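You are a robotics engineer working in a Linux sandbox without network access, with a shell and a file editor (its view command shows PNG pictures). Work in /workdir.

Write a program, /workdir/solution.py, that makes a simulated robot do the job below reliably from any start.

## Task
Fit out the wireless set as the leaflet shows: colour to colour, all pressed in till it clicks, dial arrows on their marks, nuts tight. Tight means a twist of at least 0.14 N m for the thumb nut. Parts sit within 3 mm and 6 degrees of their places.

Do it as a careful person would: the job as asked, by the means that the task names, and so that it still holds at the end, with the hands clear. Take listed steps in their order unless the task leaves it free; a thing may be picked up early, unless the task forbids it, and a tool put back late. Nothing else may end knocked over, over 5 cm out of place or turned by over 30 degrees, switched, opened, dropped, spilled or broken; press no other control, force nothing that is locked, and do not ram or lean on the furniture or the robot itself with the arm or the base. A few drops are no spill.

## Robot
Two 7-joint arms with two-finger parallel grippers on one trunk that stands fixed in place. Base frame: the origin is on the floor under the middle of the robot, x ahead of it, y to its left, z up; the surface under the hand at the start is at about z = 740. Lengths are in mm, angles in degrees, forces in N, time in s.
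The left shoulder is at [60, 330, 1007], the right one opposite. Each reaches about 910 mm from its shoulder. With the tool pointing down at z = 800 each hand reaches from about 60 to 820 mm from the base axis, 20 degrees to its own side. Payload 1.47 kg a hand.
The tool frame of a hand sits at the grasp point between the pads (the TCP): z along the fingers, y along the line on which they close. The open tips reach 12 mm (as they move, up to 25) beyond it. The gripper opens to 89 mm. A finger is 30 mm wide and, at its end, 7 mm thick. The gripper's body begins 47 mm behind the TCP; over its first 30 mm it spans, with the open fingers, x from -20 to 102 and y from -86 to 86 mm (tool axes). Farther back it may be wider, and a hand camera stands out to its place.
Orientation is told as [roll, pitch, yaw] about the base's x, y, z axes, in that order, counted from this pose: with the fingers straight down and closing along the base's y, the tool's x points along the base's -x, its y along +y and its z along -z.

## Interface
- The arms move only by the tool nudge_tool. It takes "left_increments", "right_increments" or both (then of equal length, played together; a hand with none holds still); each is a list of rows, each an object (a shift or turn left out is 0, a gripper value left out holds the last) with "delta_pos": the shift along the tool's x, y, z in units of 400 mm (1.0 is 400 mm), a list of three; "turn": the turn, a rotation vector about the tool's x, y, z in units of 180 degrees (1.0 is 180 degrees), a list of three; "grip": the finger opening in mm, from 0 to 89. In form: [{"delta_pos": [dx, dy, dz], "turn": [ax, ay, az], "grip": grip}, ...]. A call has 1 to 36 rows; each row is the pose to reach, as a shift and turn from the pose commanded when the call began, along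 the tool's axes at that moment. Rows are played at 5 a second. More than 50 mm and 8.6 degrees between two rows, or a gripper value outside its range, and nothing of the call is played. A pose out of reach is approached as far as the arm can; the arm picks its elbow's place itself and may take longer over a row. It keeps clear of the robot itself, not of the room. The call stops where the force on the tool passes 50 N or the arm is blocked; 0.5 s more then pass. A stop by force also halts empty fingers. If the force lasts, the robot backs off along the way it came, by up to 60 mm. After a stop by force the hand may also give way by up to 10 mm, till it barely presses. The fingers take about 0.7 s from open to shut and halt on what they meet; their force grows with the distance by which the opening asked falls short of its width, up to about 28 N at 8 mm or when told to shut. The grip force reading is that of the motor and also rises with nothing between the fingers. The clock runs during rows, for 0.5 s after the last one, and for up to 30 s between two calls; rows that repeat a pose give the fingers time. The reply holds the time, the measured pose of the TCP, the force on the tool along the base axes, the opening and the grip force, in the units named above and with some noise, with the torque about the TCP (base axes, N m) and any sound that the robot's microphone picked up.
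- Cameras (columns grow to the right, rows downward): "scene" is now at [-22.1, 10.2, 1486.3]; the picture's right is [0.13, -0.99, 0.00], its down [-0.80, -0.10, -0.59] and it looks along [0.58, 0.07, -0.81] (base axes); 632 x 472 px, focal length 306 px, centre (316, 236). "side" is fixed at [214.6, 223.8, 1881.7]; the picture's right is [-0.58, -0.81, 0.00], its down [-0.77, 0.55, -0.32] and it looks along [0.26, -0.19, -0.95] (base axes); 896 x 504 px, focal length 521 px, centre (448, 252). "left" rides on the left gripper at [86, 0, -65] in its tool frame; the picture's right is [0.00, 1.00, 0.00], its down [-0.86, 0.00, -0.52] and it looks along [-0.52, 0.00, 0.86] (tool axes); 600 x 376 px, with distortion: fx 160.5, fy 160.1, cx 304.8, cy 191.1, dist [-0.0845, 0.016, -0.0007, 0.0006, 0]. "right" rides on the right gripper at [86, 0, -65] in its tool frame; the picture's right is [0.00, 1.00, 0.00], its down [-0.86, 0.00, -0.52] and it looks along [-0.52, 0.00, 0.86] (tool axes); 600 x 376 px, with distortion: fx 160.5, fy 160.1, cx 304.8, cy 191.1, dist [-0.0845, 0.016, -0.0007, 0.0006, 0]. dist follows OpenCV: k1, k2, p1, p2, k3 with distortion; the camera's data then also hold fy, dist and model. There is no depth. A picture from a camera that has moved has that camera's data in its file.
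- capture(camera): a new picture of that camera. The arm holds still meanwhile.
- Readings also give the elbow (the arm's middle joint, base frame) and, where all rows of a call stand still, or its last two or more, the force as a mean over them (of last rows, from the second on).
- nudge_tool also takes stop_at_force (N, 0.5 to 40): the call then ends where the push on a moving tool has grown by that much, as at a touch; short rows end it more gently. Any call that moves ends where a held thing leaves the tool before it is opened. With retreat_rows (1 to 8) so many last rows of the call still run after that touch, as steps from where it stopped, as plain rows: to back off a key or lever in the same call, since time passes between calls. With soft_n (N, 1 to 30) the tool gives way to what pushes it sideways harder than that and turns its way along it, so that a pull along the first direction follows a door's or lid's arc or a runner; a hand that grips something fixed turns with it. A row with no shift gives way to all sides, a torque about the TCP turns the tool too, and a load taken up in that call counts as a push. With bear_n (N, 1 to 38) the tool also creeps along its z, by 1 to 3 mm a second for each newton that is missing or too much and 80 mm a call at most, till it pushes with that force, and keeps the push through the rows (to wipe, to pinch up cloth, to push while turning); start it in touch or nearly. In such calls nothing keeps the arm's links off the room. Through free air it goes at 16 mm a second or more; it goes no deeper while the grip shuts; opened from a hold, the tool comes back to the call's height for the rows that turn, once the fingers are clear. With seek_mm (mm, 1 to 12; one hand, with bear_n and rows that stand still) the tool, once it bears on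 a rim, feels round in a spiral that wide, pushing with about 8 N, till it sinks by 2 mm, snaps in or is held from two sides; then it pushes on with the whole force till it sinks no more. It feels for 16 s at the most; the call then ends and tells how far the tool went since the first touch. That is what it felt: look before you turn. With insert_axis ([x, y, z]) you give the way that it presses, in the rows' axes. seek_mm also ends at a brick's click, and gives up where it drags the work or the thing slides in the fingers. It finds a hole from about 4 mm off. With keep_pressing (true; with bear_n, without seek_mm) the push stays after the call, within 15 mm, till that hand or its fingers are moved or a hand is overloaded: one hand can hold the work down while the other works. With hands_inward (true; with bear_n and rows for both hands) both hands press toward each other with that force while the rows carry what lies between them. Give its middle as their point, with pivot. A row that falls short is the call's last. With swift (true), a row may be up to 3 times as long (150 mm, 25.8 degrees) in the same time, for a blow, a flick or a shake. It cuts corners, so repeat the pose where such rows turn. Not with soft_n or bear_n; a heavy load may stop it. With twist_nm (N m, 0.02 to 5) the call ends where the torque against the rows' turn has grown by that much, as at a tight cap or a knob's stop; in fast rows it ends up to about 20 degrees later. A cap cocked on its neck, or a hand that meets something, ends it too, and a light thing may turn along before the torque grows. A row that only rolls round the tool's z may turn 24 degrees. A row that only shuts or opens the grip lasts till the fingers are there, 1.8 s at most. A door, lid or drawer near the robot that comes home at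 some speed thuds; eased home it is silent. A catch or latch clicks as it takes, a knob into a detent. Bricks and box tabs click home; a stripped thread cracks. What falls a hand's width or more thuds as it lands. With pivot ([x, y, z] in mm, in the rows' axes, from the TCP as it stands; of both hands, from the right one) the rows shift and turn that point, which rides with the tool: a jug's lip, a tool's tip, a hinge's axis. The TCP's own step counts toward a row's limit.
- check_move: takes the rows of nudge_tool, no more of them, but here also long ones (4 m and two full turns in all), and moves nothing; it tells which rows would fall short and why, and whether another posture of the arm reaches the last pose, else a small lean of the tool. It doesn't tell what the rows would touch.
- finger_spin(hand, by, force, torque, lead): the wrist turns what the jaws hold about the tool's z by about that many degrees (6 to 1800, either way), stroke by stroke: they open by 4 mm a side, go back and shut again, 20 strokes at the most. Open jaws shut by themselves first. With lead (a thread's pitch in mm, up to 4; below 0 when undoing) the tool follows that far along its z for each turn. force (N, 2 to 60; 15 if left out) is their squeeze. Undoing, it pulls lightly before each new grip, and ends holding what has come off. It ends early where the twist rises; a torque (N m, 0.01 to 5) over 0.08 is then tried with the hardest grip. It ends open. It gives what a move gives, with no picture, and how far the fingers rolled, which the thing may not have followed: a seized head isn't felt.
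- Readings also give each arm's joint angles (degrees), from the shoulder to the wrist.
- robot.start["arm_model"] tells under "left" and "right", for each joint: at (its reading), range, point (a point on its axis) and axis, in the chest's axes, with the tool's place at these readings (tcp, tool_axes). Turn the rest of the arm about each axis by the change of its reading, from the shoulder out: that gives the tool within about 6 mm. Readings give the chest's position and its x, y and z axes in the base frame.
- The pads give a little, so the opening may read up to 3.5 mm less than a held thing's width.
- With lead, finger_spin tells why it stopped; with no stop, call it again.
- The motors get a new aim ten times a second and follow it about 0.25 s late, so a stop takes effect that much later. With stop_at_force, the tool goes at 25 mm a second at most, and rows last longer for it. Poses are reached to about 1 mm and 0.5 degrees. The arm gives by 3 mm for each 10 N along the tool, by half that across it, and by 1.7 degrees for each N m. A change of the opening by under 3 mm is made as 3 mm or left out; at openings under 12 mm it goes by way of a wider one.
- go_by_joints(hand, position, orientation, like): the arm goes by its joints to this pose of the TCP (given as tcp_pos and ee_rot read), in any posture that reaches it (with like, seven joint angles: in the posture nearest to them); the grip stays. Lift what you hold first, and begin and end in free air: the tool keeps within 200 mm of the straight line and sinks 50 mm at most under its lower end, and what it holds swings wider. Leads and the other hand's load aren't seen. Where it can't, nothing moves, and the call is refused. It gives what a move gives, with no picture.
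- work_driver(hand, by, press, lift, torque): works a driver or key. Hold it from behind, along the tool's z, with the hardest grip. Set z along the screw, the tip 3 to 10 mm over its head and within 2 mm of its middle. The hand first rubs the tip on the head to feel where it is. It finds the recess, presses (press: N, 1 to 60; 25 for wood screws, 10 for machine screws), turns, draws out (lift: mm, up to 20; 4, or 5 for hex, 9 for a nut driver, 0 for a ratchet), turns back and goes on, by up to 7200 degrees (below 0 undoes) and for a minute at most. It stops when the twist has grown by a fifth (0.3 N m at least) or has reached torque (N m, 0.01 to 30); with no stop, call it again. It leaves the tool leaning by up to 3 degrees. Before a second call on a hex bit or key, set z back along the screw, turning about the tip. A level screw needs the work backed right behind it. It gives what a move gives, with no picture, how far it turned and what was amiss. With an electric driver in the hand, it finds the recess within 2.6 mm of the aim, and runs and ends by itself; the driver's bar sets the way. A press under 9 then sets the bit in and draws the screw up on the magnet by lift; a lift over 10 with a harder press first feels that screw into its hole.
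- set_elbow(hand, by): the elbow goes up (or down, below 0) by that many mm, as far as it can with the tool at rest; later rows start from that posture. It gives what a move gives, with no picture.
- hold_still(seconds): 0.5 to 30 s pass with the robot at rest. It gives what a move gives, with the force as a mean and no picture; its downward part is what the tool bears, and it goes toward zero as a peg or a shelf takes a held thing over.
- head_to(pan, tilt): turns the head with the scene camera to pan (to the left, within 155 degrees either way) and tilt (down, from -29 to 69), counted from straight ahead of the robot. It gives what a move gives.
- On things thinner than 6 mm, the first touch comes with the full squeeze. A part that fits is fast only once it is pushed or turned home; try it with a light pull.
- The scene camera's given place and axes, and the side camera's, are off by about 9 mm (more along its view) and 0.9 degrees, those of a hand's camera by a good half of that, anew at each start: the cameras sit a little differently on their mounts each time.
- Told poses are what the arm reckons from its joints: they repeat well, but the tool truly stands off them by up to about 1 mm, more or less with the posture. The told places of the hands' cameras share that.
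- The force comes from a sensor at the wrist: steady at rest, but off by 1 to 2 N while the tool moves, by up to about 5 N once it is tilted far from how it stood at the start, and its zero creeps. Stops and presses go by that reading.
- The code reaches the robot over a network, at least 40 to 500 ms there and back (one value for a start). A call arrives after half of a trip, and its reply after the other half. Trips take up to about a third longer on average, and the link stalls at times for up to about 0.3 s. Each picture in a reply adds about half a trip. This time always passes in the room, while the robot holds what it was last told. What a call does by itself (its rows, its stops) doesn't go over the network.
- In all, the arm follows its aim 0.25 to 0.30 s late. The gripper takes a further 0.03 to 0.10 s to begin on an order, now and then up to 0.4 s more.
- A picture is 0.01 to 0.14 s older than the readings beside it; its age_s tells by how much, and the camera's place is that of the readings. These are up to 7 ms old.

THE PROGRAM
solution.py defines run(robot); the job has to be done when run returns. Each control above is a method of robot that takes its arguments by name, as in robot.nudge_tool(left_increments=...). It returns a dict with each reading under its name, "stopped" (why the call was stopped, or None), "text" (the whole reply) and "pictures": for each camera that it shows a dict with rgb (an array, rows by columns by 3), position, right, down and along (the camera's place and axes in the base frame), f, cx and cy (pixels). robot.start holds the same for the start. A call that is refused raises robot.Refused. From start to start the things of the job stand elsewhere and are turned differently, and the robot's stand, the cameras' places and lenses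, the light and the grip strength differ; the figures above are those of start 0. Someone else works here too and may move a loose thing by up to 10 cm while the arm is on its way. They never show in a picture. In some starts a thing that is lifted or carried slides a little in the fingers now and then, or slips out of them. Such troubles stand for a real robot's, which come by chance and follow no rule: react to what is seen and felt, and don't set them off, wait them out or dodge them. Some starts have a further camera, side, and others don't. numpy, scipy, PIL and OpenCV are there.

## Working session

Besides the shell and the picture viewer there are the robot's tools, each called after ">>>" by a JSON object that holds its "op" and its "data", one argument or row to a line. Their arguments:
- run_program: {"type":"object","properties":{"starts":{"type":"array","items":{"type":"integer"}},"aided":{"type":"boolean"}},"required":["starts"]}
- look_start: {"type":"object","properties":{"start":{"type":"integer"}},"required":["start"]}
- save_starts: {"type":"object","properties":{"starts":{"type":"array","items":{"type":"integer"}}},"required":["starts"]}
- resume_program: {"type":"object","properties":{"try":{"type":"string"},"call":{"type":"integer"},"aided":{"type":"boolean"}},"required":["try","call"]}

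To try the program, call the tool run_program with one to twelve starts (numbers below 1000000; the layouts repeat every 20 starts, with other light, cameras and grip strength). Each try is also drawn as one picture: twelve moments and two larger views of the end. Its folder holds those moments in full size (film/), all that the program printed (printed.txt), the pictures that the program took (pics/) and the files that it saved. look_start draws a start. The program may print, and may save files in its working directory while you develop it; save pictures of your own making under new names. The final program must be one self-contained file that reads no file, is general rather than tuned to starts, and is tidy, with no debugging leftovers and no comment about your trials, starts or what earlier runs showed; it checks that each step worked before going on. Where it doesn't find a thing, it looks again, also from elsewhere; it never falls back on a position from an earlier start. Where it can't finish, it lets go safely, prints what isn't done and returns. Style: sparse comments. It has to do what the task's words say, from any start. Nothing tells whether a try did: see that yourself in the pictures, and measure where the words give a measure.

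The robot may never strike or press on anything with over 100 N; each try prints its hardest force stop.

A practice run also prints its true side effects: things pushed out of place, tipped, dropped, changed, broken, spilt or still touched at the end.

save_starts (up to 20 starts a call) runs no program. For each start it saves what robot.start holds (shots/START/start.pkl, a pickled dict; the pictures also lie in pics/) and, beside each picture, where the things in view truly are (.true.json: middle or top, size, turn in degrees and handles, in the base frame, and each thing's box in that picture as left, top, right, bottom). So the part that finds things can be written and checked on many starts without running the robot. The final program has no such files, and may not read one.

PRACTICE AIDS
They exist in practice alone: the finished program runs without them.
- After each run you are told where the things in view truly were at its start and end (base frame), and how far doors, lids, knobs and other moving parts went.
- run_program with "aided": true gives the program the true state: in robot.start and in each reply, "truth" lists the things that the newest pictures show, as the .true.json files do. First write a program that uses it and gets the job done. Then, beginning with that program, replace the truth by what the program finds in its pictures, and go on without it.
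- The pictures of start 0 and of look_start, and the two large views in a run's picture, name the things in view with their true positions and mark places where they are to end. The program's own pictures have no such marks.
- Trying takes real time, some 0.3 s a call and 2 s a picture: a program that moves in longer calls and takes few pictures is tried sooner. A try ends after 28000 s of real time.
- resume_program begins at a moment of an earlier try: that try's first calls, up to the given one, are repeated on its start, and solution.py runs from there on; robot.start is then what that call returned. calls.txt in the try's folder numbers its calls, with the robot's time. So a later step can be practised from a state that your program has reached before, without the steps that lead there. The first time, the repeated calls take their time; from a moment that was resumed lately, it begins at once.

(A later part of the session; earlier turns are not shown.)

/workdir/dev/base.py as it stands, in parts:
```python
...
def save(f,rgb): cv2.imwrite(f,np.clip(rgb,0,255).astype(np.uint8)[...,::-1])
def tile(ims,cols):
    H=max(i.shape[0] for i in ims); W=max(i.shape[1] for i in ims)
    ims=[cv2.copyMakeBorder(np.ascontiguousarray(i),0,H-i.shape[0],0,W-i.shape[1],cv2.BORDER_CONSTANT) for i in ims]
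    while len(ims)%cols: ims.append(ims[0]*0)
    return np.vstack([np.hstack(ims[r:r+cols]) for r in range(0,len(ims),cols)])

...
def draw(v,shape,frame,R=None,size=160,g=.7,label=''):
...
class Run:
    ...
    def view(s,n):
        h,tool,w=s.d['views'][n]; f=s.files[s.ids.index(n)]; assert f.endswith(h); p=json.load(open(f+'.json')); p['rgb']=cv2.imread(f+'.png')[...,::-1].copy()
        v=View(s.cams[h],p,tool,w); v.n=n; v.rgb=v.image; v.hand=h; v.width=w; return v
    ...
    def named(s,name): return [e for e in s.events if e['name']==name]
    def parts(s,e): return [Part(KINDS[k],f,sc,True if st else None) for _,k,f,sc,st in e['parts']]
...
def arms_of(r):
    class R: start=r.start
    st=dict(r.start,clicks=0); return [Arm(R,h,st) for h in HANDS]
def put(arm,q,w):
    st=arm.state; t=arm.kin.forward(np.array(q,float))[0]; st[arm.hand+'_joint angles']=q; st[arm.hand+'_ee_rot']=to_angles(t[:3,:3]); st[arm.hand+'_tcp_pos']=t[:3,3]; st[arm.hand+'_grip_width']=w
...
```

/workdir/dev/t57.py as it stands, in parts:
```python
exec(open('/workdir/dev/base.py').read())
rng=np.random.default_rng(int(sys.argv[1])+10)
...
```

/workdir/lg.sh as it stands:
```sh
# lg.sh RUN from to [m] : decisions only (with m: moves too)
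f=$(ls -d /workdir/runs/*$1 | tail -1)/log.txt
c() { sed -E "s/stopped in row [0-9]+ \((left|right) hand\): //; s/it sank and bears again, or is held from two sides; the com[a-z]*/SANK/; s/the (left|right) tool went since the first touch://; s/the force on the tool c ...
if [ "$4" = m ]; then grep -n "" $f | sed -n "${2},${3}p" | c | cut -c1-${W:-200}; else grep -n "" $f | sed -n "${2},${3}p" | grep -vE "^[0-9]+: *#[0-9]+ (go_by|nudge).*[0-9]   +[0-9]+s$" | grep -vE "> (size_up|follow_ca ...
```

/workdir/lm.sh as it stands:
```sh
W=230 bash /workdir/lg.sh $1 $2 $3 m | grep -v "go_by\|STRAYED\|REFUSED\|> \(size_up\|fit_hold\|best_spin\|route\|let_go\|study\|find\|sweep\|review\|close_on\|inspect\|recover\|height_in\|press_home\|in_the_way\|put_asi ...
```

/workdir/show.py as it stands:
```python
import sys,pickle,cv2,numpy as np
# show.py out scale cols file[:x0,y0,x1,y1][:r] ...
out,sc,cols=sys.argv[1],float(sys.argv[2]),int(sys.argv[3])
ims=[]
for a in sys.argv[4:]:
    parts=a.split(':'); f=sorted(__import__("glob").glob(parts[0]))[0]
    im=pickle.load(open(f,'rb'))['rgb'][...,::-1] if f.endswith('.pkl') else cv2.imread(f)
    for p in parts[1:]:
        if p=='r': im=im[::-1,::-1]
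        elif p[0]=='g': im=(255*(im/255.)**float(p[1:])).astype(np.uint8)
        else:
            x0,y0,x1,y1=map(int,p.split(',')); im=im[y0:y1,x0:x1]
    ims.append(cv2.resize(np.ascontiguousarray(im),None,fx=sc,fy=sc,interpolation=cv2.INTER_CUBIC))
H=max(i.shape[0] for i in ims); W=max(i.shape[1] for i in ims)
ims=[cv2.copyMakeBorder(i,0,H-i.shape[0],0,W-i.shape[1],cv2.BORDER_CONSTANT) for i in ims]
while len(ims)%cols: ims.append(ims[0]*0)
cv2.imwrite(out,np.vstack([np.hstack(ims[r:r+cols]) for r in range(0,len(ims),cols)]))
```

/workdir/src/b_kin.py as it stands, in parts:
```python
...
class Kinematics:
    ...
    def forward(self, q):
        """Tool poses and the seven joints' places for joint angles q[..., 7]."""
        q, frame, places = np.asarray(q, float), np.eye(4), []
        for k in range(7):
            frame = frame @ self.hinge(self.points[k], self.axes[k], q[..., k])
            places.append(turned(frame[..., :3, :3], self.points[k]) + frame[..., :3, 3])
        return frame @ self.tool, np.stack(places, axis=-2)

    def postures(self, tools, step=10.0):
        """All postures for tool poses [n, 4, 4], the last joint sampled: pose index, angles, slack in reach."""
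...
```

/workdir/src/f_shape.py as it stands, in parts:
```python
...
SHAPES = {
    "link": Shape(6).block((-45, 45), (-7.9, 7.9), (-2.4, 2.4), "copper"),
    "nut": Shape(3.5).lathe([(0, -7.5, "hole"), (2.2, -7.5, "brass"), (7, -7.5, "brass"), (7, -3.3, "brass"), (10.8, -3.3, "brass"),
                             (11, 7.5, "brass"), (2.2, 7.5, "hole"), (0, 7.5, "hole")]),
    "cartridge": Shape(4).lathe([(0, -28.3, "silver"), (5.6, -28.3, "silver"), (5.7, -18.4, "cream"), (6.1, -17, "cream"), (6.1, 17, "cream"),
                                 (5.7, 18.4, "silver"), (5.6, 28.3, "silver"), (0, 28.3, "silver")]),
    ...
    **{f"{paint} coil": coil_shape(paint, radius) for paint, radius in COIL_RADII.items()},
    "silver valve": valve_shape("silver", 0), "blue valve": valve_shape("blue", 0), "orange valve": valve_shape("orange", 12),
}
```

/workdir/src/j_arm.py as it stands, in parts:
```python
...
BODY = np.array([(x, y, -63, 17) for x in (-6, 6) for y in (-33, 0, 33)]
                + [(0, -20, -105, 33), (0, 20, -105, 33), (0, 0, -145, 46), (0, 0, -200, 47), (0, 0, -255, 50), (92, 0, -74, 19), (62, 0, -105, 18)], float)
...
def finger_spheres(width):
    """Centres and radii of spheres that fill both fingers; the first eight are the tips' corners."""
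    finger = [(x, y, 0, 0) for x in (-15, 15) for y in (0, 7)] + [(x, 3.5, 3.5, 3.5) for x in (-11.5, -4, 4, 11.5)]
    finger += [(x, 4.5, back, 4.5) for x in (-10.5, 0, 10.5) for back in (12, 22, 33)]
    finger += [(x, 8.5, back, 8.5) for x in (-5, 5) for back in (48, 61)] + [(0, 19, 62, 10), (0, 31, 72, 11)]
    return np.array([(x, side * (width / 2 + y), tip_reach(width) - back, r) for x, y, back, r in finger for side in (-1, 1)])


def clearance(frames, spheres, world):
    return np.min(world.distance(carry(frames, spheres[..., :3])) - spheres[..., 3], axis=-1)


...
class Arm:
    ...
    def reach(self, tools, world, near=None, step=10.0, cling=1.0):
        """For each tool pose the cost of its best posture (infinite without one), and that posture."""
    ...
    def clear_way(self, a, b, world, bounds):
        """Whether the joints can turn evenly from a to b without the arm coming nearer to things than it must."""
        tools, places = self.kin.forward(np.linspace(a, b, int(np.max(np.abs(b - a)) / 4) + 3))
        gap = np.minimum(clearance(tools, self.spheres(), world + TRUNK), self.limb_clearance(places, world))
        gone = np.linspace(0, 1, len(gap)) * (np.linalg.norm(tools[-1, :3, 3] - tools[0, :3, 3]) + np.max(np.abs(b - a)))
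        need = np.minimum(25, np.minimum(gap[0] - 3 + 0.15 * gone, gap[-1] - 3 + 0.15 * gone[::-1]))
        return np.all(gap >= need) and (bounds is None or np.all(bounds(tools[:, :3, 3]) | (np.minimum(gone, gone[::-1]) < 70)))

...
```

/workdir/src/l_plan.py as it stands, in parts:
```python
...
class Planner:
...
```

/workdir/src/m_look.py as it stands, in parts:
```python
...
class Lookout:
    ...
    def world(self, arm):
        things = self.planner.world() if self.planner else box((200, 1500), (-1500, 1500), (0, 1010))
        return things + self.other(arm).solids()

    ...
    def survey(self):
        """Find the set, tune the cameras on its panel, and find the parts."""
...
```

>>> {"op": "resume_program", "data": {
  "try": "010_start311",
  "call": 188
}}

```text
start 311: the program ran to its end; ended at 485 s after 31 calls; force stops 0; side effects: none; picture: runs/011_start311/film.png
truly, at the start (base frame, mm): wireless case middle [645.0, 180.0, 792.0], turned -90.0 degrees; copper link middle [482.0, -159.0, 766.0], turned -101.0 degrees; thumb nut middle [439.0, 442.0, 747.0], turned 47.0 degrees; thumb nut middle [528.0, 509.0, 763.0], turned 165.0 degrees; resistor cartridge middle [533.0, -225.0, 766.0], turned -101.0 degrees; small knob middle [680.0, -63.0, 752.0], turned 174.0 degrees; small knob middle [464.0, 20.0, 751.0], turned 81.0 degrees; tuning dial middle [472.0, -66.0, 767.0], turned -14.0 degrees; tuning dial middle [620.0, -206.0, 767.0], turned 12.0 degrees; red plug middle [589.0, 395.0, 747.0], turned 18.0 degrees; yellow plug middle [464.0, 190.0, 747.0], turned 117.0 degrees; blue plug middle [478.0, 643.0, 747.0], turned -75.0 degrees; green coil middle [717.0, -204.0, 792.0], turned -101.0 degrees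; red coil middle [706.0, -265.0, 788.0], turned -101.0 degrees; cream coil middle [471.0, 101.0, 749.0], turned 62.0 degrees; silver valve middle [563.0, 678.0, 759.0], turned -6.0 degrees
truly, at the end (base frame, mm): wireless case middle [645.0, 180.0, 792.0], turned -90.0 degrees; copper link middle [651.0, 56.0, 829.0], turned -90.0 degrees; thumb nut middle [439.0, 442.0, 747.0], turned 47.0 degrees; thumb nut middle [650.0, 90.0, 839.0], turned 102.0 degrees; resistor cartridge middle [533.0, -225.0, 766.0], turned -101.0 degrees; small knob middle [680.0, -63.0, 752.0], turned 174.0 degrees; small knob middle [464.0, 20.0, 751.0], turned 81.0 degrees; tuning dial middle [472.0, -66.0, 767.0], turned -14.0 degrees; tuning dial middle [620.0, -206.0, 767.0], turned 12.0 degrees; red plug middle [589.0, 395.0, 747.0], turned 18.0 degrees; yellow plug middle [464.0, 190.0, 747.0], turned 117.0 degrees; blue plug middle [478.0, 643.0, 747.0], turned -75.0 degrees; green coil middle [717.0, -204.0, 792.0], turned -101.0 degrees; red coil middle [706.0, -265.0, 788.0], turned -101.0 degrees; cream coil middle [471.0, 101.0, 749.0], turned 62.0 degrees; silver valve middle [563.0, 678.0, 759.0], turned -6.0 degrees
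from [ -27.8   18.1  -12.   131.6 -127.3  -33.1 -114.5] to [-58.9   0.8  42.2 145.3  -1.4  34.  -21.2]
[501.1 460.3 823.7] dq 0.8 dt 1.2 []
[537.1 484.2 843.1] dq 1.9 dt 1.3 []
[539.9 507.4 851. ] dq 5.7 dt 1.4 []
[517.1 511.8 844.5] dq 2.5 dt 1.3 []
[476.3 490.3 828.3] dq 9.4 dt 1.3 []
[431.1 441.6 812.1] dq 17.0 dt 1.3 []
[477.1 490.8 827.6] dq 10.8 dt 1.3 []
[517.3 512.4 844.9] dq 5.1 dt 1.3 []
[540.9 507.3 851.8] dq 1.1 dt 1.2 []
[537.  485.2 844.1] dq 2.0 dt 1.5 []
[501.7 459.9 824.5] dq 3.7 dt 1.5 []
[431.5 446.8 801.8] dq 0.5 dt 1.4 []
single
[430.9 441.6 812.1] dq 12.2 dt 3.3 []
4.6, 0.4, 121.1, 0.1, 93.3, 38.1]
right_elbow: [-54.0, -283.0, 1278.2]
chest position: [-0.0, -0.0, 1006.9]
chest axes: [[1.0, 0.0, 0.0], [0.0, 1.0, 0.0], [0.0, 0.0, 1.0]]
head pan, tilt: [15.3, 51.3]
```

```bash
cd /workdir && ls runs/011_start311/pics | tail -6 && python show.py /tmp/a.png 1 2 $(ls runs/011_start311/pics/*left.png | tail -2)
```

```text
238_left.json
238_left.png
252_left.json
252_left.png
255_left.json
255_left.png
```

View /tmp/a.png

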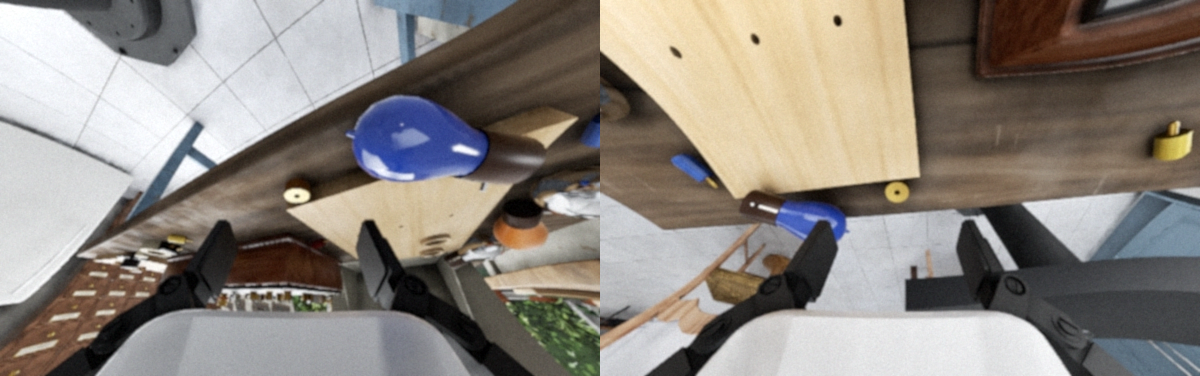

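```bash
cd /workdir && cat > dev/t58.py <<'E'
exec(open('/workdir/dev/base.py').read())
r=Run('311'); room=r.room
e=[e for e in r.named('close_on') if e['n0']>=185][0]
P=r.parts(e); b=[p for p in P if p.kind.name=='blue valve'][0]
L,R=arms_of(r); c=r.view(191).tool; qa=np.array([-27.8,18.1,-12.,131.6,-127.3,-33.1,-114.5]); put(L,qa,88.7)
W=Planner(room,[L,R],P).world()
i,Q,s=L.kin.postures(c[None],2.5); Q=Q[np.abs(Q-qa).max(1)<190]
then=e['args'][0][2]@e['args'][1][2]
_, (q,) = L.reach(then[None], W, L.q, 2.5); _, (q,) = L.reach(c[None], W, q, 1.25, 6.0); print('chosen',q)
for q in list(Q[::len(Q)//14])+[q]:
    T=L.kin.forward(np.linspace(qa,q,61))[0]
    print(q.round(),L.clear_way(qa,q,W,None),clearance(T,np.r_[finger_spheres(89),BODY],b.solids).min().round(),T[:,2,3].min().round())
# unsynchronised joints
for q in (q,):
    tt=np.linspace(0,np.abs(q-qa).max(),80)[:,None]; T=L.kin.forward(qa+np.sign(q-qa)*np.minimum(tt,np.abs(q-qa)))[0]; print('unsync',clearance(T,np.r_[finger_spheres(89),BODY],b.solids).min().round(),T[:,2,3].min())
E
python dev/t58.py
```

```text
Traceback (most recent call last):
  File "/workdir/dev/t58.py", line 2, in <module>
    r=Run('311'); room=r.room
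  File "<string>", line 47, in __init__
FileNotFoundError: [Errno 2] No such file or directory: '/workdir/runs/011_start311/events.pkl'
```

```bash
cd /workdir && mkdir -p runs_old && mv runs/011_start311 runs_old/ && python dev/t58.py
```

```text
chosen [-58.91   0.85  42.16 145.34  -1.36  33.97 -21.25]
[ 72.  47. -90. 140.  60.  58. -65.] False -11.0 749.0
[ 72.  27. -87. 143.  41.  44. -52.] False -4.0 793.0
[ 71.  14. -86. 144.  24.  37. -40.] False 22.0 802.0
[ 65.   4. -81. 145.   7.  34. -28.] True 24.0 802.0
[-100.    5.   82.  145.  -10.   34.  -15.] True 24.0 802.0
[-104.   16.   86.  144.  -27.   38.   -2.] False 24.0 802.0
[-105.   29.   87.  142.  -44.   45.   10.] False 11.0 774.0
[-105.   52.   90.  140.  -63.   62.   22.] False -14.0 709.0
[-108.  -42.   91.  141.   56.   54.  -62.] True 24.0 802.0
[-108.  -24.   93.  143.   38.   42.  -50.] True 24.0 802.0
[-110.  -12.   95.  145.   21.   36.  -38.] True 24.0 802.0
[-122.   -2.  106.  145.    4.   34.  -25.] True 24.0 802.0
[ 78.  -7. -96. 145. -13.  35. -12.] True 24.0 802.0
[ 75. -18. -94. 144. -30.  39.   0.] True 24.0 802.0
[ 75. -33. -92. 142. -48.  47.  12.] True 24.0 802.0
[ 75. -59. -88. 139. -68.  68.  25.] True 24.0 802.0
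[-59.   1.  42. 145.  -1.  34. -21.] True 24.0 802.0
unsync 23.0 801.6472376737718
```

```bash
cd /workdir && C=150 bash lm.sh 308 372 460 's/ yaw=[^ ]*//' | grep -v "~\|! advance\|> advance" | head -30; echo; C=150 bash lm.sh 314 1020 1215 | grep -v "~\|! advance\|> advance\|#.* g 88" | head -50
```

```text
379:  < size_up False <knob [539.9 493.4 760.9] z[-82 -5 57] x180 s=0.36 | T-off [-41.9 -398.4 71.1] tilt=0>
385:  < size_up False <knob [539.9 493.4 760.9] z[-82 -5 57] x180 s=0.39 | T-off [-41.9 -398.4 71.1] tilt=0>
386:  > seek_near <knob None s=0.39 > [539.9 493.4 760.9]
393:  < seek_near  <knob [535 497.7 751.3] z[0 0 -100] x134 s=0.42 | T-off [-37 -402.7 80.7] tilt=0>
395: ! inspect TROUBLE the knob was not where it had been seen
407:  < size_up False <knob [535 497.7 751.3] z[0 0 -100] x134 s=0.40 | T-off [-37 -402.7 80.7] tilt=0>
413:  < size_up True <knob [539.3 493.3 761.3] z[-44 -68 -59] x-135 s=0.45 | T-off [-41.3 -398.3 70.7] tilt=0>
414: < inspect True <knob [539.3 493.3 761.3] z[-44 -68 -59] x-135 s=0.45 | T-off [-41.3 -398.3 70.7] tilt=0>
416: < route move 5.6 [grip left w24 [12.8 -5.3 -22.2] z[-80 33 50] x158, grip right w24 [0.7 1.7 18.8] z[-19 -46 -87] x68] -> [499.4 -113.1 832 ] z[0
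419:  #339 l t=833 [550.4 495.7 806.8] [-12 7 -115] g 43.5
420:  #340 l t=834 [550.6 497.1 802.6] [-12 7 -115] F [0.4 -0.2 1.2] g 43.5 {saf: 7}  FORCE asked; t 
421:  #341 l t=835 [550.6 497 802.7] [-12 7 -115] g 43.5
422:  #342 l t=836 [553.5 490.5 828.9] [-12 7 -115] g 43.5
424: ! close_on TROUBLE the knob was not caught
430:  #343 l t=838 [553.6 490.6 828.8] [-12 7 -115] g 88.3
437:  < size_up False <knob [539.3 493.3 761.3] z[-44 -68 -59] x-135 s=0.39 | T-off [-41.3 -398.3 70.7] tilt=0>
443:  < size_up True <knob [540.6 492 761.4] z[-67 14 73] x137 s=0.44 | T-off [-42.6 -397 70.6] tilt=0>
444: < inspect True <knob [540.6 492 761.4] z[-67 14 73] x137 s=0.44 | T-off [-42.6 -397 70.6] tilt=0>
446: < route move 1.1 [grip left w24 [-3.7 -3 17.6] z[20 16 -97] x39] -> [499.4 -113.1 832 ] z[0 0 100] x-83 SEAT
449:  #360 l t=864 [522.1 498.9 797.3] [-12 -27 5] g 40.8
450:  #361 l t=866 [527.3 496.3 788.7] [-12 -27 5] g 42.4 {saf: 7}  FORCE asked; t 
451:  #362 l t=866 [527.4 496.4 788.8] [-12 -27 5] g 42.4
452:  #363 l t=868 [510.9 502.8 817 ] [-12 -27 5] g 42.4
454: ! close_on TROUBLE the knob was not caught
460:  #364 l t=869 [511 503 817.1] [-12 -27 5] g 88.3

1020:  #739 l t=1598 [605.5 671.1 819.1] [0 60 -135] F [0.2 -0.7 0 ] g 42.9 {saf: 4}  
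1021:  #740 l t=1600 [605.8 671.3 814.6] [0 60 -135] g 42.9 {saf: 3}  FORCE asked; t 
1023:   #741 l t=1601 [605.7 671.3 814.5] [0 60 -135] g 57.7
1024:   #742 l t=1603 [600.2 666.1 820.9] [0 60 -135] g 57.7
1025:   #743 l t=1604 [577.8 644.2 846.5] [0 60 -135] F [0.1 -1.1 0.5] g 57.7
1027: < lay_down  left
1028:< advance  <silver valve [610.8 677.4 788 ] z[0 0 100] x45 s=0.45 >
1040:  < size_up False <silver valve [610.8 677.4 788 ] z[0 0 100] x45 s=0.31 >
1047:  < size_up False <silver valve [610.8 677.4 788 ] z[0 0 100] x45 s=0.32 >
1048:  > seek_near <silver valve None s=0.32 > [610.8 677.4 788 ]
1055:  < seek_near  <silver valve [669.7 662.8 759.1] z[52 85 13] x60 s=0.42 >
1057: ! inspect TROUBLE the silver valve was not where it had been seen
1069:  < size_up True <silver valve [669.3 663.2 759.1] z[56 82 13] x51 s=0.42 >
1070: < inspect False <silver valve [669.3 663.2 759.1] z[56 82 13] x51 s=0.42 >
1072: < route move 7.7 [grip left w44 [-14 3.6 20 ] z[97 -25 0] x70] -> [640.8 677.4 788 ] z[0 0 100] x-1 REST
1075:  #780 l t=1671 [670.1 680.7 797.1] [15 8 -124] F [0.1 -1.1 1.2] g 63.6
1076:  #781 l t=1672 [676.2 679.2 775.7] [15 8 -124] g 63.6 {saf: 7}  
1077:  #782 l t=1674 [676.2 679 775.7] [15 8 -124] g 43.3
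1079: #783 l t=1676 [676.1 679.9 787.6] [15 8 -124] g 43.3
1080: #784 l t=1677 [676.2 680.1 830.8] [15 8 -124] g 43.3
1081: > lay_down left <silver valve [669.1 663.2 814.3] z[56 82 13] x52 s=0.42 > arr(24, 4, 4)
1084:  #787 l t=1684 [627.3 680.3 825.5] [-57 90 108] F [0 -0.8 1.1] g 43.3
1087:   < fit_hold [[644.3 675.7 808.6] z[-23 6 97] x-0 0.37 0.30]
1089:   < fit_hold [[644.3 675.7 808.6] z[-23 6 97] x-0 0.37 0.30]
1091:  #789 l t=1685 [627.2 680.2 825.6] [-42 90 123] F [0 -0.6 1.3] g 43.3
1092:  #790 l t=1687 [627.1 680.4 813.9] [-42 90 123] F [0.3 -0.9 1.3] g 43.3 {saf: 4}  
1093:  #791 l t=1689 [627.5 680.5 808.7] [-63 90 102] F [0.5 -0.7 1.6] g 43.3 {saf: 3}  FORCE asked; t 
1095:   #792 l t=1690 [626.7 680.2 808.7] [-62 90 103] F [-0.1 -0.9 1.5] g 58.1
1096:   #793 l t=1692 [618 683.3 813.3] [-54 90 111] F [0.2 -0.7 1.5] g 58.1
1097:   #794 l t=1693 [584.1 691.5 833.7] [-50 90 115] F [0.4 -1 1.1] g 58.1
1099: < lay_down  left
1100:< advance  <silver valve [640.8 677.4 788 ] z[0 0 100] x-1 s=0.42 >
1112:  < size_up True <silver valve [629.4 677.6 789.1] z[48 -5 88] x0 s=0.35 >
1118:  < size_up True <silver valve [628.4 674.9 789.3] z[43 -10 90] x0 s=0.36 >
1119: < inspect False <silver valve [628.4 674.9 789.3] z[43 -10 90] x0 s=0.36 >
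1121: < route move 4.2 [grip left w44 [-5.5 -0.3 29.5] z[50 3 -87] x3] -> [640.8 677.4 788 ] z[0 0 100] x57 REST
1124:  #814 l t=1730 [634.5 668.8 840.5] [-7 5 -180] g 62.8
1125:  #815 l t=1732 [636.5 671.5 818.3] [-7 5 -180] g 62.8 {saf: 7}  
1126:  #816 l t=1733 [636.2 671.6 818.5] [-7 5 -180] g 43.7
1128: #817 l t=1735 [636.3 671.5 830.3] [-6 5 -180] g 43.7
1129: #818 l t=1736 [635.5 671.1 872.2] [-6 5 -180] g 43.7
1130: > lay_down left <silver valve [627.8 674.3 843.4] z[43 -10 90] x0 s=0.36 > arr(24, 4, 4)
1132:  #820 l t=1739 [636 677.2 835.8] [0 30 180] F [0.4 -1 0.3] g 43.7
1135:   < fit_hold [[637.8 677.2 804.5] z[-1 0 100] x-3 0.32 0.24]
1137:   < fit_hold [[637.8 677.2 804.5] z[-1 0 100] x-3 0.32 0.24]
1139:  #822 l t=1740 [634.9 677.1 835.6] [0 30 -180] g 43.7
1140:  #823 l t=1741 [635.3 677.6 823.7] [0 30 -180] g 43.7 {saf: 4}  
1141:  #824 l t=1744 [635.4 677.9 814.2] [0 30 -180] g 43.7 {saf: 3}  FORCE asked;  
1143:   #825 l t=1745 [635.4 677.9 814.2] [0 30 -180] g 57.3
1144:   #826 l t=1747 [630.7 677 823.3] [0 30 -180] g 57.3
```

```bash
cd /workdir && cat > dev/t59.py <<'E'
# crops of a part at events: python dev/t59.py RUN name:n0 ...
exec(open('/workdir/dev/base.py').read())
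ims=[]
for spec in sys.argv[1:]:
    run,name,n=spec.split(':'); r=Run(run); e=[e for e in r.named(name) if e['n1']>=int(n)][0]
    a=e.get('after',e['args'])[0]; a=a[5] if a[0]=='arm' else a
    f=e['result'][0] if name=='fit_hold' else a[2]
    ns=[v[1] for v in e['args'][1] if v[0]=='view']
    row=[draw(r.view(k),SHAPES[a[1]],f,size=200,label=f'{run} v{k} {a[1]}') for k in ns[:5]]
    ims+=row+[row[0]*0]*(5-len(row))
save('/tmp/a.png',tile(ims,5))
E
python dev/t59.py 308:size_up:335 308:size_up:358 314:fit_hold:788 314:size_up:811 314:size_up:757 311:fit_hold:1496
```

```text
(no output)
```

View /tmp/a.png

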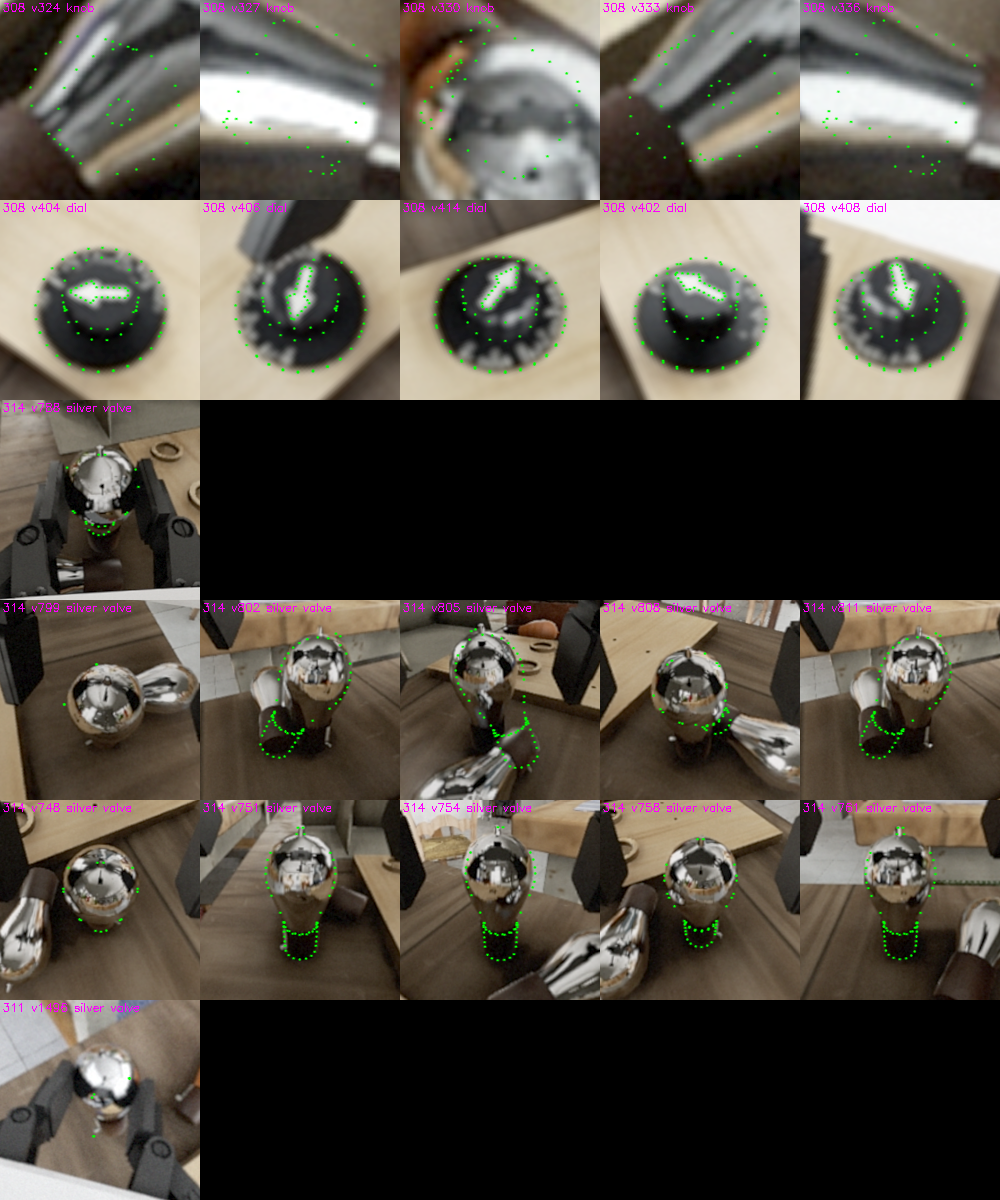

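```bash
cd /workdir
cat src/i_find.py src/g_fit.py | grep -v "^$"; cat all27.sh dev/t27.py
```

```text
# ---------------------------------------------------------------- finding the parts
@dataclass(eq=False)
class Patch:
    """How a part shows from above: a spot or ring of one paint, its heights, its places on the part, and the part's likely turns."""
    paint: str
    radius: float
    heights: tuple
    anchors: list
    turns: np.ndarray
    hole: float = 0.0
@dataclass(eq=False)
class Kind:
    """A kind of part: its patches, the tilts at which it rests, a match that leaves no doubt, and how high a holder may carry it."""
    name: str
    patches: list
    rests: tuple
    sure: float
    raised: float = 0.0
    round: bool = True
    @property
    def shape(self):
        return SHAPES[self.name]
    @property
    def sort(self):
        return self.name.split()[-1]
    @property
    def keyed(self):
        return self.sort in ("dial", "valve")
    @property
    def size(self):
        return np.linalg.norm(self.shape.hull, axis=1).max()
    @cached_property
    def grasps(self):
        return Grasps(self)
def spun(turns, step):
    return (turns[:, None] @ spin(Z, np.arange(0, 360, step))).reshape(-1, 3, 3)
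def coil_patches(paint, radius):
    return [Patch(paint, radius, (16, 32), [0 * Z], spun(resting_turns((0, 25, 55), 24), 30) @ spin(Y, 90), 14),
            Patch(paint, 15, (56,), [(radius - 8) * Z], spin(Z, np.arange(0, 180, 12)))]
REVERSE = pose(spin(Y, 180))
ANY_TURN = resting_turns((0, 22, 45, 68, 90, 112, 135, 158, 180), 22)
DIAL_TURNS = np.r_[spun(resting_turns((0, 22), 25), 24), resting_turns((70, 130, 180), 30)]
KINDS = {kind.name: kind for kind in [
    *[Kind(f"{paint} coil", coil_patches(paint, radius), (90, -90, 0), 0.45, round=False) for paint, radius in COIL_RADII.items()],
    *[Kind(f"{paint} valve", [Patch(paint, 19, (32, 56), np.outer((4, 18), Z), ANY_TURN)], (0, 82.5), 0.42) for paint in ("blue", "orange", "silver")],
    Kind("link", [Patch("copper", 8, (8,), np.outer((-32, -16, 0, 16, 32), X), spin(Z, np.arange(0, 180, 10)))], (0,), 0.55, 8, False),
    Kind("dial", [Patch("silver", 31, (8, 16), [-4 * Z], DIAL_TURNS)], (0, 180), 0.45),
    *[Kind(f"{paint} plug", [Patch(paint, 8, (8,), np.outer((0, 5, 10), Z), ANY_TURN)], (89, 180), 0.55) for paint, _, _ in PLUG_SOCKETS],
    Kind("nut", [Patch("brass", 10, (8,), [3 * Z], resting_turns((0, 45, 90, 135, 180), 45))], (0, 46, 90, 180), 0.55),
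    Kind("knob", [Patch("cream", 12, (16,), [0 * Z], resting_turns((0, 45, 90, 135, 180), 30))], (0, 90, 180), 0.58),
    Kind("cartridge", [Patch("cream", 7, (8,), np.outer((-14, -7, 0, 7, 14), Z), resting_turns((90,), 12))], (90,), 0.5, 4)]}
HOLDERS = {"link": union(box((15 * side, 21 * side), (-15, 15), (-10, -2.4)) for side in (-1, 1)),
           "cartridge": union(box((-3, 10), (-10, 10), (17 * side, 29 * side)) for side in (-1, 1))}
@dataclass(eq=False)
class Part:
    kind: Kind
    frame: np.ndarray = None
    score: float = 0.0
    seat: "Seat" = None
    troubles: int = 0
    fell_at: np.ndarray = None
    missed: list = field(default_factory=list)
    @property
    def solids(self):
        return Solids() if self.frame is None else self.kind.shape.solids.moved(self.frame)
def levelled(kind, frames):
    """Round parts spun about their axis till their y lies level."""
    return frames @ pose(spin(Z, np.degrees(np.arctan2(-frames[..., 2, 1], -frames[..., 2, 0])) * kind.round))
def gaps(kind, frames, ground):
    return ground.distance(carry(frames, kind.shape.hull)).min(axis=-1)
def settled(kind, frames, ground):
    """The nearest poses in which the part rests squarely."""
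    ups = spin(Y, np.array(kind.rests))[:, 2] @ levelled(kind, frames)[:, :3, :3].swapaxes(1, 2)
    frames = pose(align(ups[np.arange(len(ups)), ups[..., 2].argmax(axis=1)], Z) @ frames[:, :3, :3], frames[:, :3, 3])
    gap = gaps(kind, frames, ground)
    return shifted(frames, np.outer(np.where(np.abs(gap - kind.raised) < np.abs(gap), kind.raised, 0) - gap, Z))
def match(kind, frames, views, cover, ground=None):
    """How well the views bear out each pose; less for one that floats above the ground or cuts into it."""
    score = np.sqrt(edge_score(kind.shape, frames, views, cover, 0.3) * skin_score(kind.shape, frames, views, cover))
    if ground is None:
        return score
    gap = gaps(kind, frames, ground)
    return score / np.sqrt(1 + (np.minimum(gap + 0.7, 0) / 4) ** 2 + (np.maximum(gap - kind.raised - 1, 0) / 12) ** 2)
def best_views(views, place, cover, count):
    seeing = [view for view in views if view.shows(place[None] + 6 * Z, cover)[0]]
    return sorted(seeing, key=lambda view: np.linalg.norm(view.eye - place))[:count]
def hole_depth(frame, views, cover):
    """Above zero if the middle of a knob's underside looks darker than the ring about it, below zero if it looks plain."""
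    middles, ring = carry(frame, np.r_[circle(6) * 1.2, [0 * Z]] - 11.3 * Z), carry(frame, circle(12) * 6.5 - 11.3 * Z)
    total = 0.0
    for view in views:
        facing = dot(unit(middles[-1] - view.eye), frame[:3, 2])
        if facing > 0.4 and view.shows(middles - frame[:3, 2], cover).all():
            dark = np.percentile(view.tones(view.project(ring))[0], 30) - view.tones(view.project(middles))[0].min()
            total += np.clip(dark - 0.2, -0.2, 0.4) * (facing * 150 / np.linalg.norm(middles[-1] - view.eye)) ** 2
    return total
def polish(kind, frames, views, cover, ground):
    """The best pose near these or their reverses, free or resting squarely, and its match."""
    free = refine(kind.shape, np.r_[frames, frames @ REVERSE], views, (4, 3, 2, 1.5), cover)
    square = refine(kind.shape, settled(kind, free, ground), views, (3, 2, 1.5), cover, LEVEL)
    frames, props = np.r_[free, square], np.sum(ground.distances(carry(free, kind.shape.hull)).min(axis=1) < 2.5, axis=1)
    scores = match(kind, frames, views, cover, ground)
    pick = np.argmax(scores * np.r_[np.where(props > 1, 0.95, 0.8), np.ones(len(square))])
    best = frames[pick]
    if kind.name == "knob" and hole_depth(best @ REVERSE, views, cover) > hole_depth(best, views, cover):
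        best = best @ REVERSE
    return best, scores[pick]
def fit_at(kind, patch, place, views, cover, ground):
    """The best pose of a kind of part whose patch is near this place, and its match."""
    cover, ground = cover.near(place, 130), ground.near(place, 80)
    views = best_views(views, place, cover, 6)
    if len(views) < 2:
        return pose(pos=place), 0.0
    frames = np.concatenate([pose(patch.turns, place - patch.turns @ anchor) for anchor in patch.anchors])
    frames = shifted(frames, np.outer(np.clip(-gaps(kind, frames, ground), -10, 10), Z))
    rough = skin_score(kind.shape, frames, views[:3], cover) + edge_score(kind.shape, frames, views[:3], cover, slack=2.5)
    rough /= 1 + (np.minimum(gaps(kind, frames, ground), 0) / 12) ** 2
    frames = refine(kind.shape, frames[np.argsort(-rough)[:12]], views, (patch.radius / 4 + 4, 5, 4), cover)
    return polish(kind, frames[np.argsort(-match(kind, frames, views, cover, ground))[:3]], views, cover, ground)
def stands_out(layer, patch, step):
    """How much more of the paint lies within the patch's outline than about it and in its hole."""
    size = round(1.5 * patch.radius / step) + 1
    radii = np.hypot(*np.mgrid[-size:size + 1, -size:size + 1]) * step
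    inner = ramp(patch.radius - radii, step) * ramp(radii - patch.hole, step) if patch.hole else ramp(patch.radius - radii, step)
    outer = ramp(radii - patch.radius - step, step) * (radii <= size * step) + 4 * (radii < patch.hole - step)
    return cv2.filter2D(layer, -1, inner / inner.sum() - outer / outer.sum())
def leads(kinds, views, room, low, high, step=4):
    """For each kind, the patches that stand out between the bounds, with their places, best first."""
    def on_wood(eye, points):
        behind = eye + (points - eye) * ((eye[2] - TABLE) / (eye[2] - points[:, 2:]))
        return (room.inside(behind) & (CASE.moved(room.case).distance(behind + 20 * Z) > 0)) | (points[:, 2] > PANEL)
    grid = level_grid(pose(pos=[*(low + high)[:2] / 2, 0]), *(high - low)[:2] / 2, 0, step)
    grid[..., 2] = room.level(grid)
    likely = (grid[..., 2] <= high[2]) * np.where(room.back.distance(grid + Z) > 0, 1, 0.3)
    wanted, layers = {(height, patch.paint) for kind in kinds for patch in kind.patches for height in patch.heights}, {}
    for height, group in itertools.groupby(sorted(wanted), key=lambda item: item[0]):
        paints = [paint for _, paint in group]
        volume, weight = blend(views, grid + height * Z, painted(*paints), room.blocks().grown(-1), 340, on_wood)
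        layers.update({(paint, height): volume[..., k] * (weight > 0.3) for k, paint in enumerate(paints)})
    found = {kind: [] for kind in kinds}
    for kind in kinds:
        for patch in kind.patches:
            score = np.array([stands_out(layers[patch.paint, height], patch, step) * likely for height in patch.heights])
            span = round(2 * patch.radius / step) + 1
            peaks = (score == ndimage.maximum_filter(score, (3, span, span))) & (score > 0.1)
            places = (grid + np.array(patch.heights)[:, None, None, None] * Z)[peaks]
            found[kind] += [(value, patch, place) for value, place in zip(score[peaks], places)]
    return {kind: [item[1:] for item in sorted(items, key=lambda item: -item[0])] for kind, items in found.items()}
def find_parts(parts, others, views, room, low, high):
    """Give each of the parts the pose between the bounds that matches best: the sure ones first, then the doubtful."""
    kinds, missing = [kind for kind in KINDS.values() if any(part.kind is kind for part in parts)], list(parts)
    waiting, fits = leads(kinds, views, room, low, high), []
    taken, ground = union(part.solids for part in others), room.ground()
    def accept(kind, frame, score):
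        nonlocal taken
        part = next((part for part in missing if part.kind is kind), None)
        if part and room.inside(frame[:3, 3], 4) and gaps(kind, frame, taken) > -4 and taken.distance(frame[:3, 3]) > 0:
            part.frame, part.score = frame, score
            taken += part.solids
            missing.remove(part)
    for tries in (2, 3, 5):
        for kind in kinds:
            for _ in range(tries):
                waiting[kind] = [(patch, place) for patch, place in waiting[kind] if taken.distance(place) > 2]
                if waiting[kind] and any(part.kind is kind for part in missing):
                    frame, score = fit_at(kind, *waiting[kind].pop(0), views, ground.grown(-1) + taken, ground + taken)
                    fits.append((kind, frame, score * (1 if room.back.distance(frame[:3, 3]) > 0 else 0.8)))
                    if fits[-1][2] > kind.sure:
                        accept(*fits.pop())
    for kind, frame, score in sorted(fits, key=lambda fit: -fit[2] / fit[0].sure):
        if score > 0.65 * kind.sure:
            accept(kind, frame, score)
# ---------------------------------------------------------------- fitting shapes to pictures
def sightlines(shape, frames, view, cover):
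    """The outline points of the shape at frames[n] that the view shows, with the way across each edge."""
    points, tangents, outward, inside, outside, seen = shape.outline(carry(inverse(frames), [view.eye])[:, 0])
    which, rot = np.nonzero(seen)[0], frames[np.nonzero(seen)[0], :3, :3]
    points = turned(rot, points[seen]) + frames[which, :3, 3]
    across = unit(np.cross(points - view.eye, turned(rot, tangents[seen])))
    across *= np.sign(dot(across, turned(rot, outward[seen])))[:, None]
    good = view.shows(points, cover)
    pixels = view.project(points[good])
    stride = (view.project((points + 0.1 * across)[good]) - pixels) * 10
    return which[good], points[good], across[good], pixels, stride, inside[seen][good], outside[seen][good]
def edge_strength(view, pixels, gap, inside, outside):
    """How well the picture shows an edge from one paint to the other at pixels[n, k], looking a gap to both sides."""
    inner, outer = view.sample(pixels - gap), view.sample(pixels + gap)
    contrast = np.linalg.norm(inner - outer, axis=-1) / (np.mean(inner + outer, axis=-1) / 2 + 60)
    inside, outside = inside[:, None], outside[:, None]
    own, past = view.paint(pixels - 1.5 * gap, inside), view.paint(pixels + 1.5 * gap, np.where(outside > 0, outside, inside))
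    return contrast, (0.15 + 0.85 * own) * np.where(outside > 0, 0.15 + 0.85 * past, 1 - 0.7 * past)
def refine(shape, frames, views, reaches, cover=Solids(), stiffness=None):
    """Pull poses frames[n] onto the edges in the views, searching ever less far (mm)."""
    start = frames
    stiffness = np.diag([0.01] * 3 + [0.002] * 3) if stiffness is None else stiffness
    for reach in reaches:
        rows = []
        for view in views:
            which, points, across, pixels, stride, inside, outside = sightlines(shape, frames, view, cover)
            scale, offsets = np.linalg.norm(stride, axis=1), np.linspace(-reach, reach, 17)
            gap = unit(stride) * np.maximum(1, scale * reach / 8)[:, None]
            contrast, match = edge_strength(view, pixels[:, None] + stride[:, None] * offsets[:, None], gap[:, None], inside, outside)
            match = ndimage.maximum_filter1d(match, 3, axis=1)
            shift, height = strongest(contrast ** 0.5 * match * (1 - 0.4 * (offsets / reach) ** 2), offsets)
            lever = np.radians(np.cross(points - frames[which, :3, 3], across))
            rows.append(np.c_[which, across, lever, shift, np.minimum(height / 0.4, 1) ** 3 * scale ** 2])
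        rows = np.concatenate(rows)
        which, slope, shift, trust = rows[:, 0].astype(int), rows[:, 1:7], rows[:, 7], rows[:, 8]
        member = (which == np.arange(len(frames))[:, None]).astype(float)
        drift = np.c_[frames[:, :3, 3] - start[:, :3, 3], Rotation.from_matrix(frames[:, :3, :3] @ start[:, :3, :3].swapaxes(1, 2)).as_rotvec(degrees=True)]
        step = np.zeros((len(frames), 6))
        for tolerance in (0.8, 0.4, 0.3):
            weights = member * trust / (1 + ((dot(slope, step[which]) - shift) / (tolerance * reach)) ** 2)
            normal = (weights @ (slope[:, :, None] * slope[:, None]).reshape(-1, 36)).reshape(-1, 6, 6)
            step = np.linalg.solve(normal + stiffness + 0.01 * np.eye(6), (weights @ (slope * shift[:, None]) - drift @ stiffness)[..., None])[..., 0]
        frames = pose(Rotation.from_rotvec(step[:, 3:], degrees=True).as_matrix() @ frames[:, :3, :3], frames[:, :3, 3] + step[:, :3])
    return frames
def edge_score(shape, frames, views, cover=Solids(), slack=0.0):
    """The share of each pose's outline that the views bear out."""
    total, count = np.zeros((2, len(frames)))
    for view in views:
        which, _, _, pixels, stride, inside, outside = sightlines(shape, frames, view, cover)
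        gap = unit(stride) * (1 + slack * np.linalg.norm(stride, axis=1, keepdims=True))
        contrast, match = edge_strength(view, pixels[:, None], gap[:, None], inside, outside)
        weight = np.where(inside == outside, 0.08, 1) * np.linalg.norm(stride, axis=1)
        total += np.bincount(which, weight * (match * contrast / (contrast + 0.15))[:, 0], len(frames))
        count += np.bincount(which, weight, len(frames))
    return total / (count + 5)
def skin_points(shape, frames, view, cover):
    points, normals, paints, areas = shape.skin[:, :3], shape.skin[:, 3:6], shape.skin[:, 6].astype(int), shape.skin[:, 7]
    eyes = carry(inverse(frames), [view.eye])
    facing = dot(unit(eyes - points), normals)
    which, k = np.nonzero((facing > 0.3) & (paints > 0) & ~shape.covered(points + normals + 0 * eyes, eyes))
    world = turned(frames[which, :3, :3], points[k]) + frames[which, :3, 3]
    good = view.shows(world, cover)
    weight = areas[k] * facing[which, k] / np.sum((world - view.eye) ** 2, axis=1) * view.focus[0] ** 2
    return which[good], view.project(world[good]), paints[k][good], weight[good]
def skin_score(shape, frames, views, cover=Solids()):
    """How well each pose's skin has its paints in the views; small patches count for more than their area."""
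    total, seen = np.zeros((2, len(frames) * len(PAINTS)))
    for view in views:
        which, pixels, paints, weight = skin_points(shape, frames, view, cover)
        total += np.bincount(which * len(PAINTS) + paints, weight * view.paint(pixels, paints), len(total))
        seen += np.bincount(which * len(PAINTS) + paints, weight, len(total))
    total, seen = total.reshape(len(frames), -1), seen.reshape(len(frames), -1)
    return np.sum(total / np.sqrt(seen + 1e-6), axis=1) / (np.sum(np.sqrt(seen), axis=1) + 1)
def resting_turns(tilts, step):
    """Rotations that lean a part's axis by each of these tilts toward all sides."""
    return np.array([spin(Z, yaw) @ spin(Y, tilt) for tilt in tilts
                     for yaw in np.linspace(0, 360, max(1, round(360 * np.sin(np.radians(tilt)) / step)), endpoint=False)])
export OMP_NUM_THREADS=1
(python dev/t27.py 0 1 2 3 4 5 6 7 8 9 > /tmp/a.txt 2>&1 & python dev/t27.py 10 11 12 13 14 15 16 17 18 19 > /tmp/b.txt 2>&1; wait; cat /tmp/a.txt /tmp/b.txt | tr -d "'")
exec(open('dev/base.py').read())
ORDER=['link','nut','nut','cartridge','knob','knob','dial','dial','red plug','yellow plug','blue plug','green coil','red coil','cream coil','silver valve','blue valve','silver valve','orange valve']
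for n in map(int,sys.argv[1:]):
    V,F,T=dataset(n,('over','cal','low')); t0=time.time(); low=[v for v in V if 'low' in v.file]
    if os.path.exists(f'ds/R{n}.pkl'): room=pickle.load(open(f'ds/R{n}.pkl','rb'))
    else:
        room=Room(F,np.array([find_tray(V[:4],F,e) for e in (-1,1)])); room.measure(V[:4]+low); pickle.dump(room,open(f'ds/R{n}.pkl','wb'))
    room.measure_back(V[:4]+low,Solids()); t1=time.time(); parts=[Part(KINDS[k]) for k in ORDER]
    find_parts(parts,[],low,room,np.array([room.near-10,room.right-10,0]),np.array([room.far+110,room.left+10,TRAY+1])); t2=time.time()
    room.measure_back(V[:4]+low,union(p.solids for p in parts))
    if "HOLDERS" in globals(): room.holders=union(HOLDERS[p.kind.name].moved(levelled(p.kind,p.frame)) for p in parts if p.frame is not None and p.kind.name in HOLDERS)
    pickle.dump((room,[(p.kind.name,p.frame,p.score) for p in parts]),open(f'ds/found{n}.pkl','wb'))
    fits=pickle.load(open(f'ds/fit{n}.pkl','rb')); out=[f'-{p.kind.name}' for p in parts if p.frame is None]
    for k,f,t in fits:
        c=[p for p in parts if p.kind.name==k and p.frame is not None]
        if not c: continue
        p=min(c,key=lambda p:np.linalg.norm(p.frame[:3,3]-f[:3,3])); e=np.linalg.norm(p.frame[:3,3]-f[:3,3]); tilt=angle_between(p.frame[:3,2],Z)
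        a=angle_between(p.frame[:3,2],f[:3,2]); a=min(a,180-a) if k in('link','cartridge') else a
        if e>2 or a>6: out.append(f'{k} e{e:.0f} a{a:.0f} t{tilt:.0f}/{t["tilt"]} s{p.score:.2f}')
    print(n,'%.0f %.0f'%(t1-t0,t2-t1),out,'low',[(p.kind.name,round(float(p.score),2)) for p in parts if 0<p.score<p.kind.sure*.9],flush=True)
```

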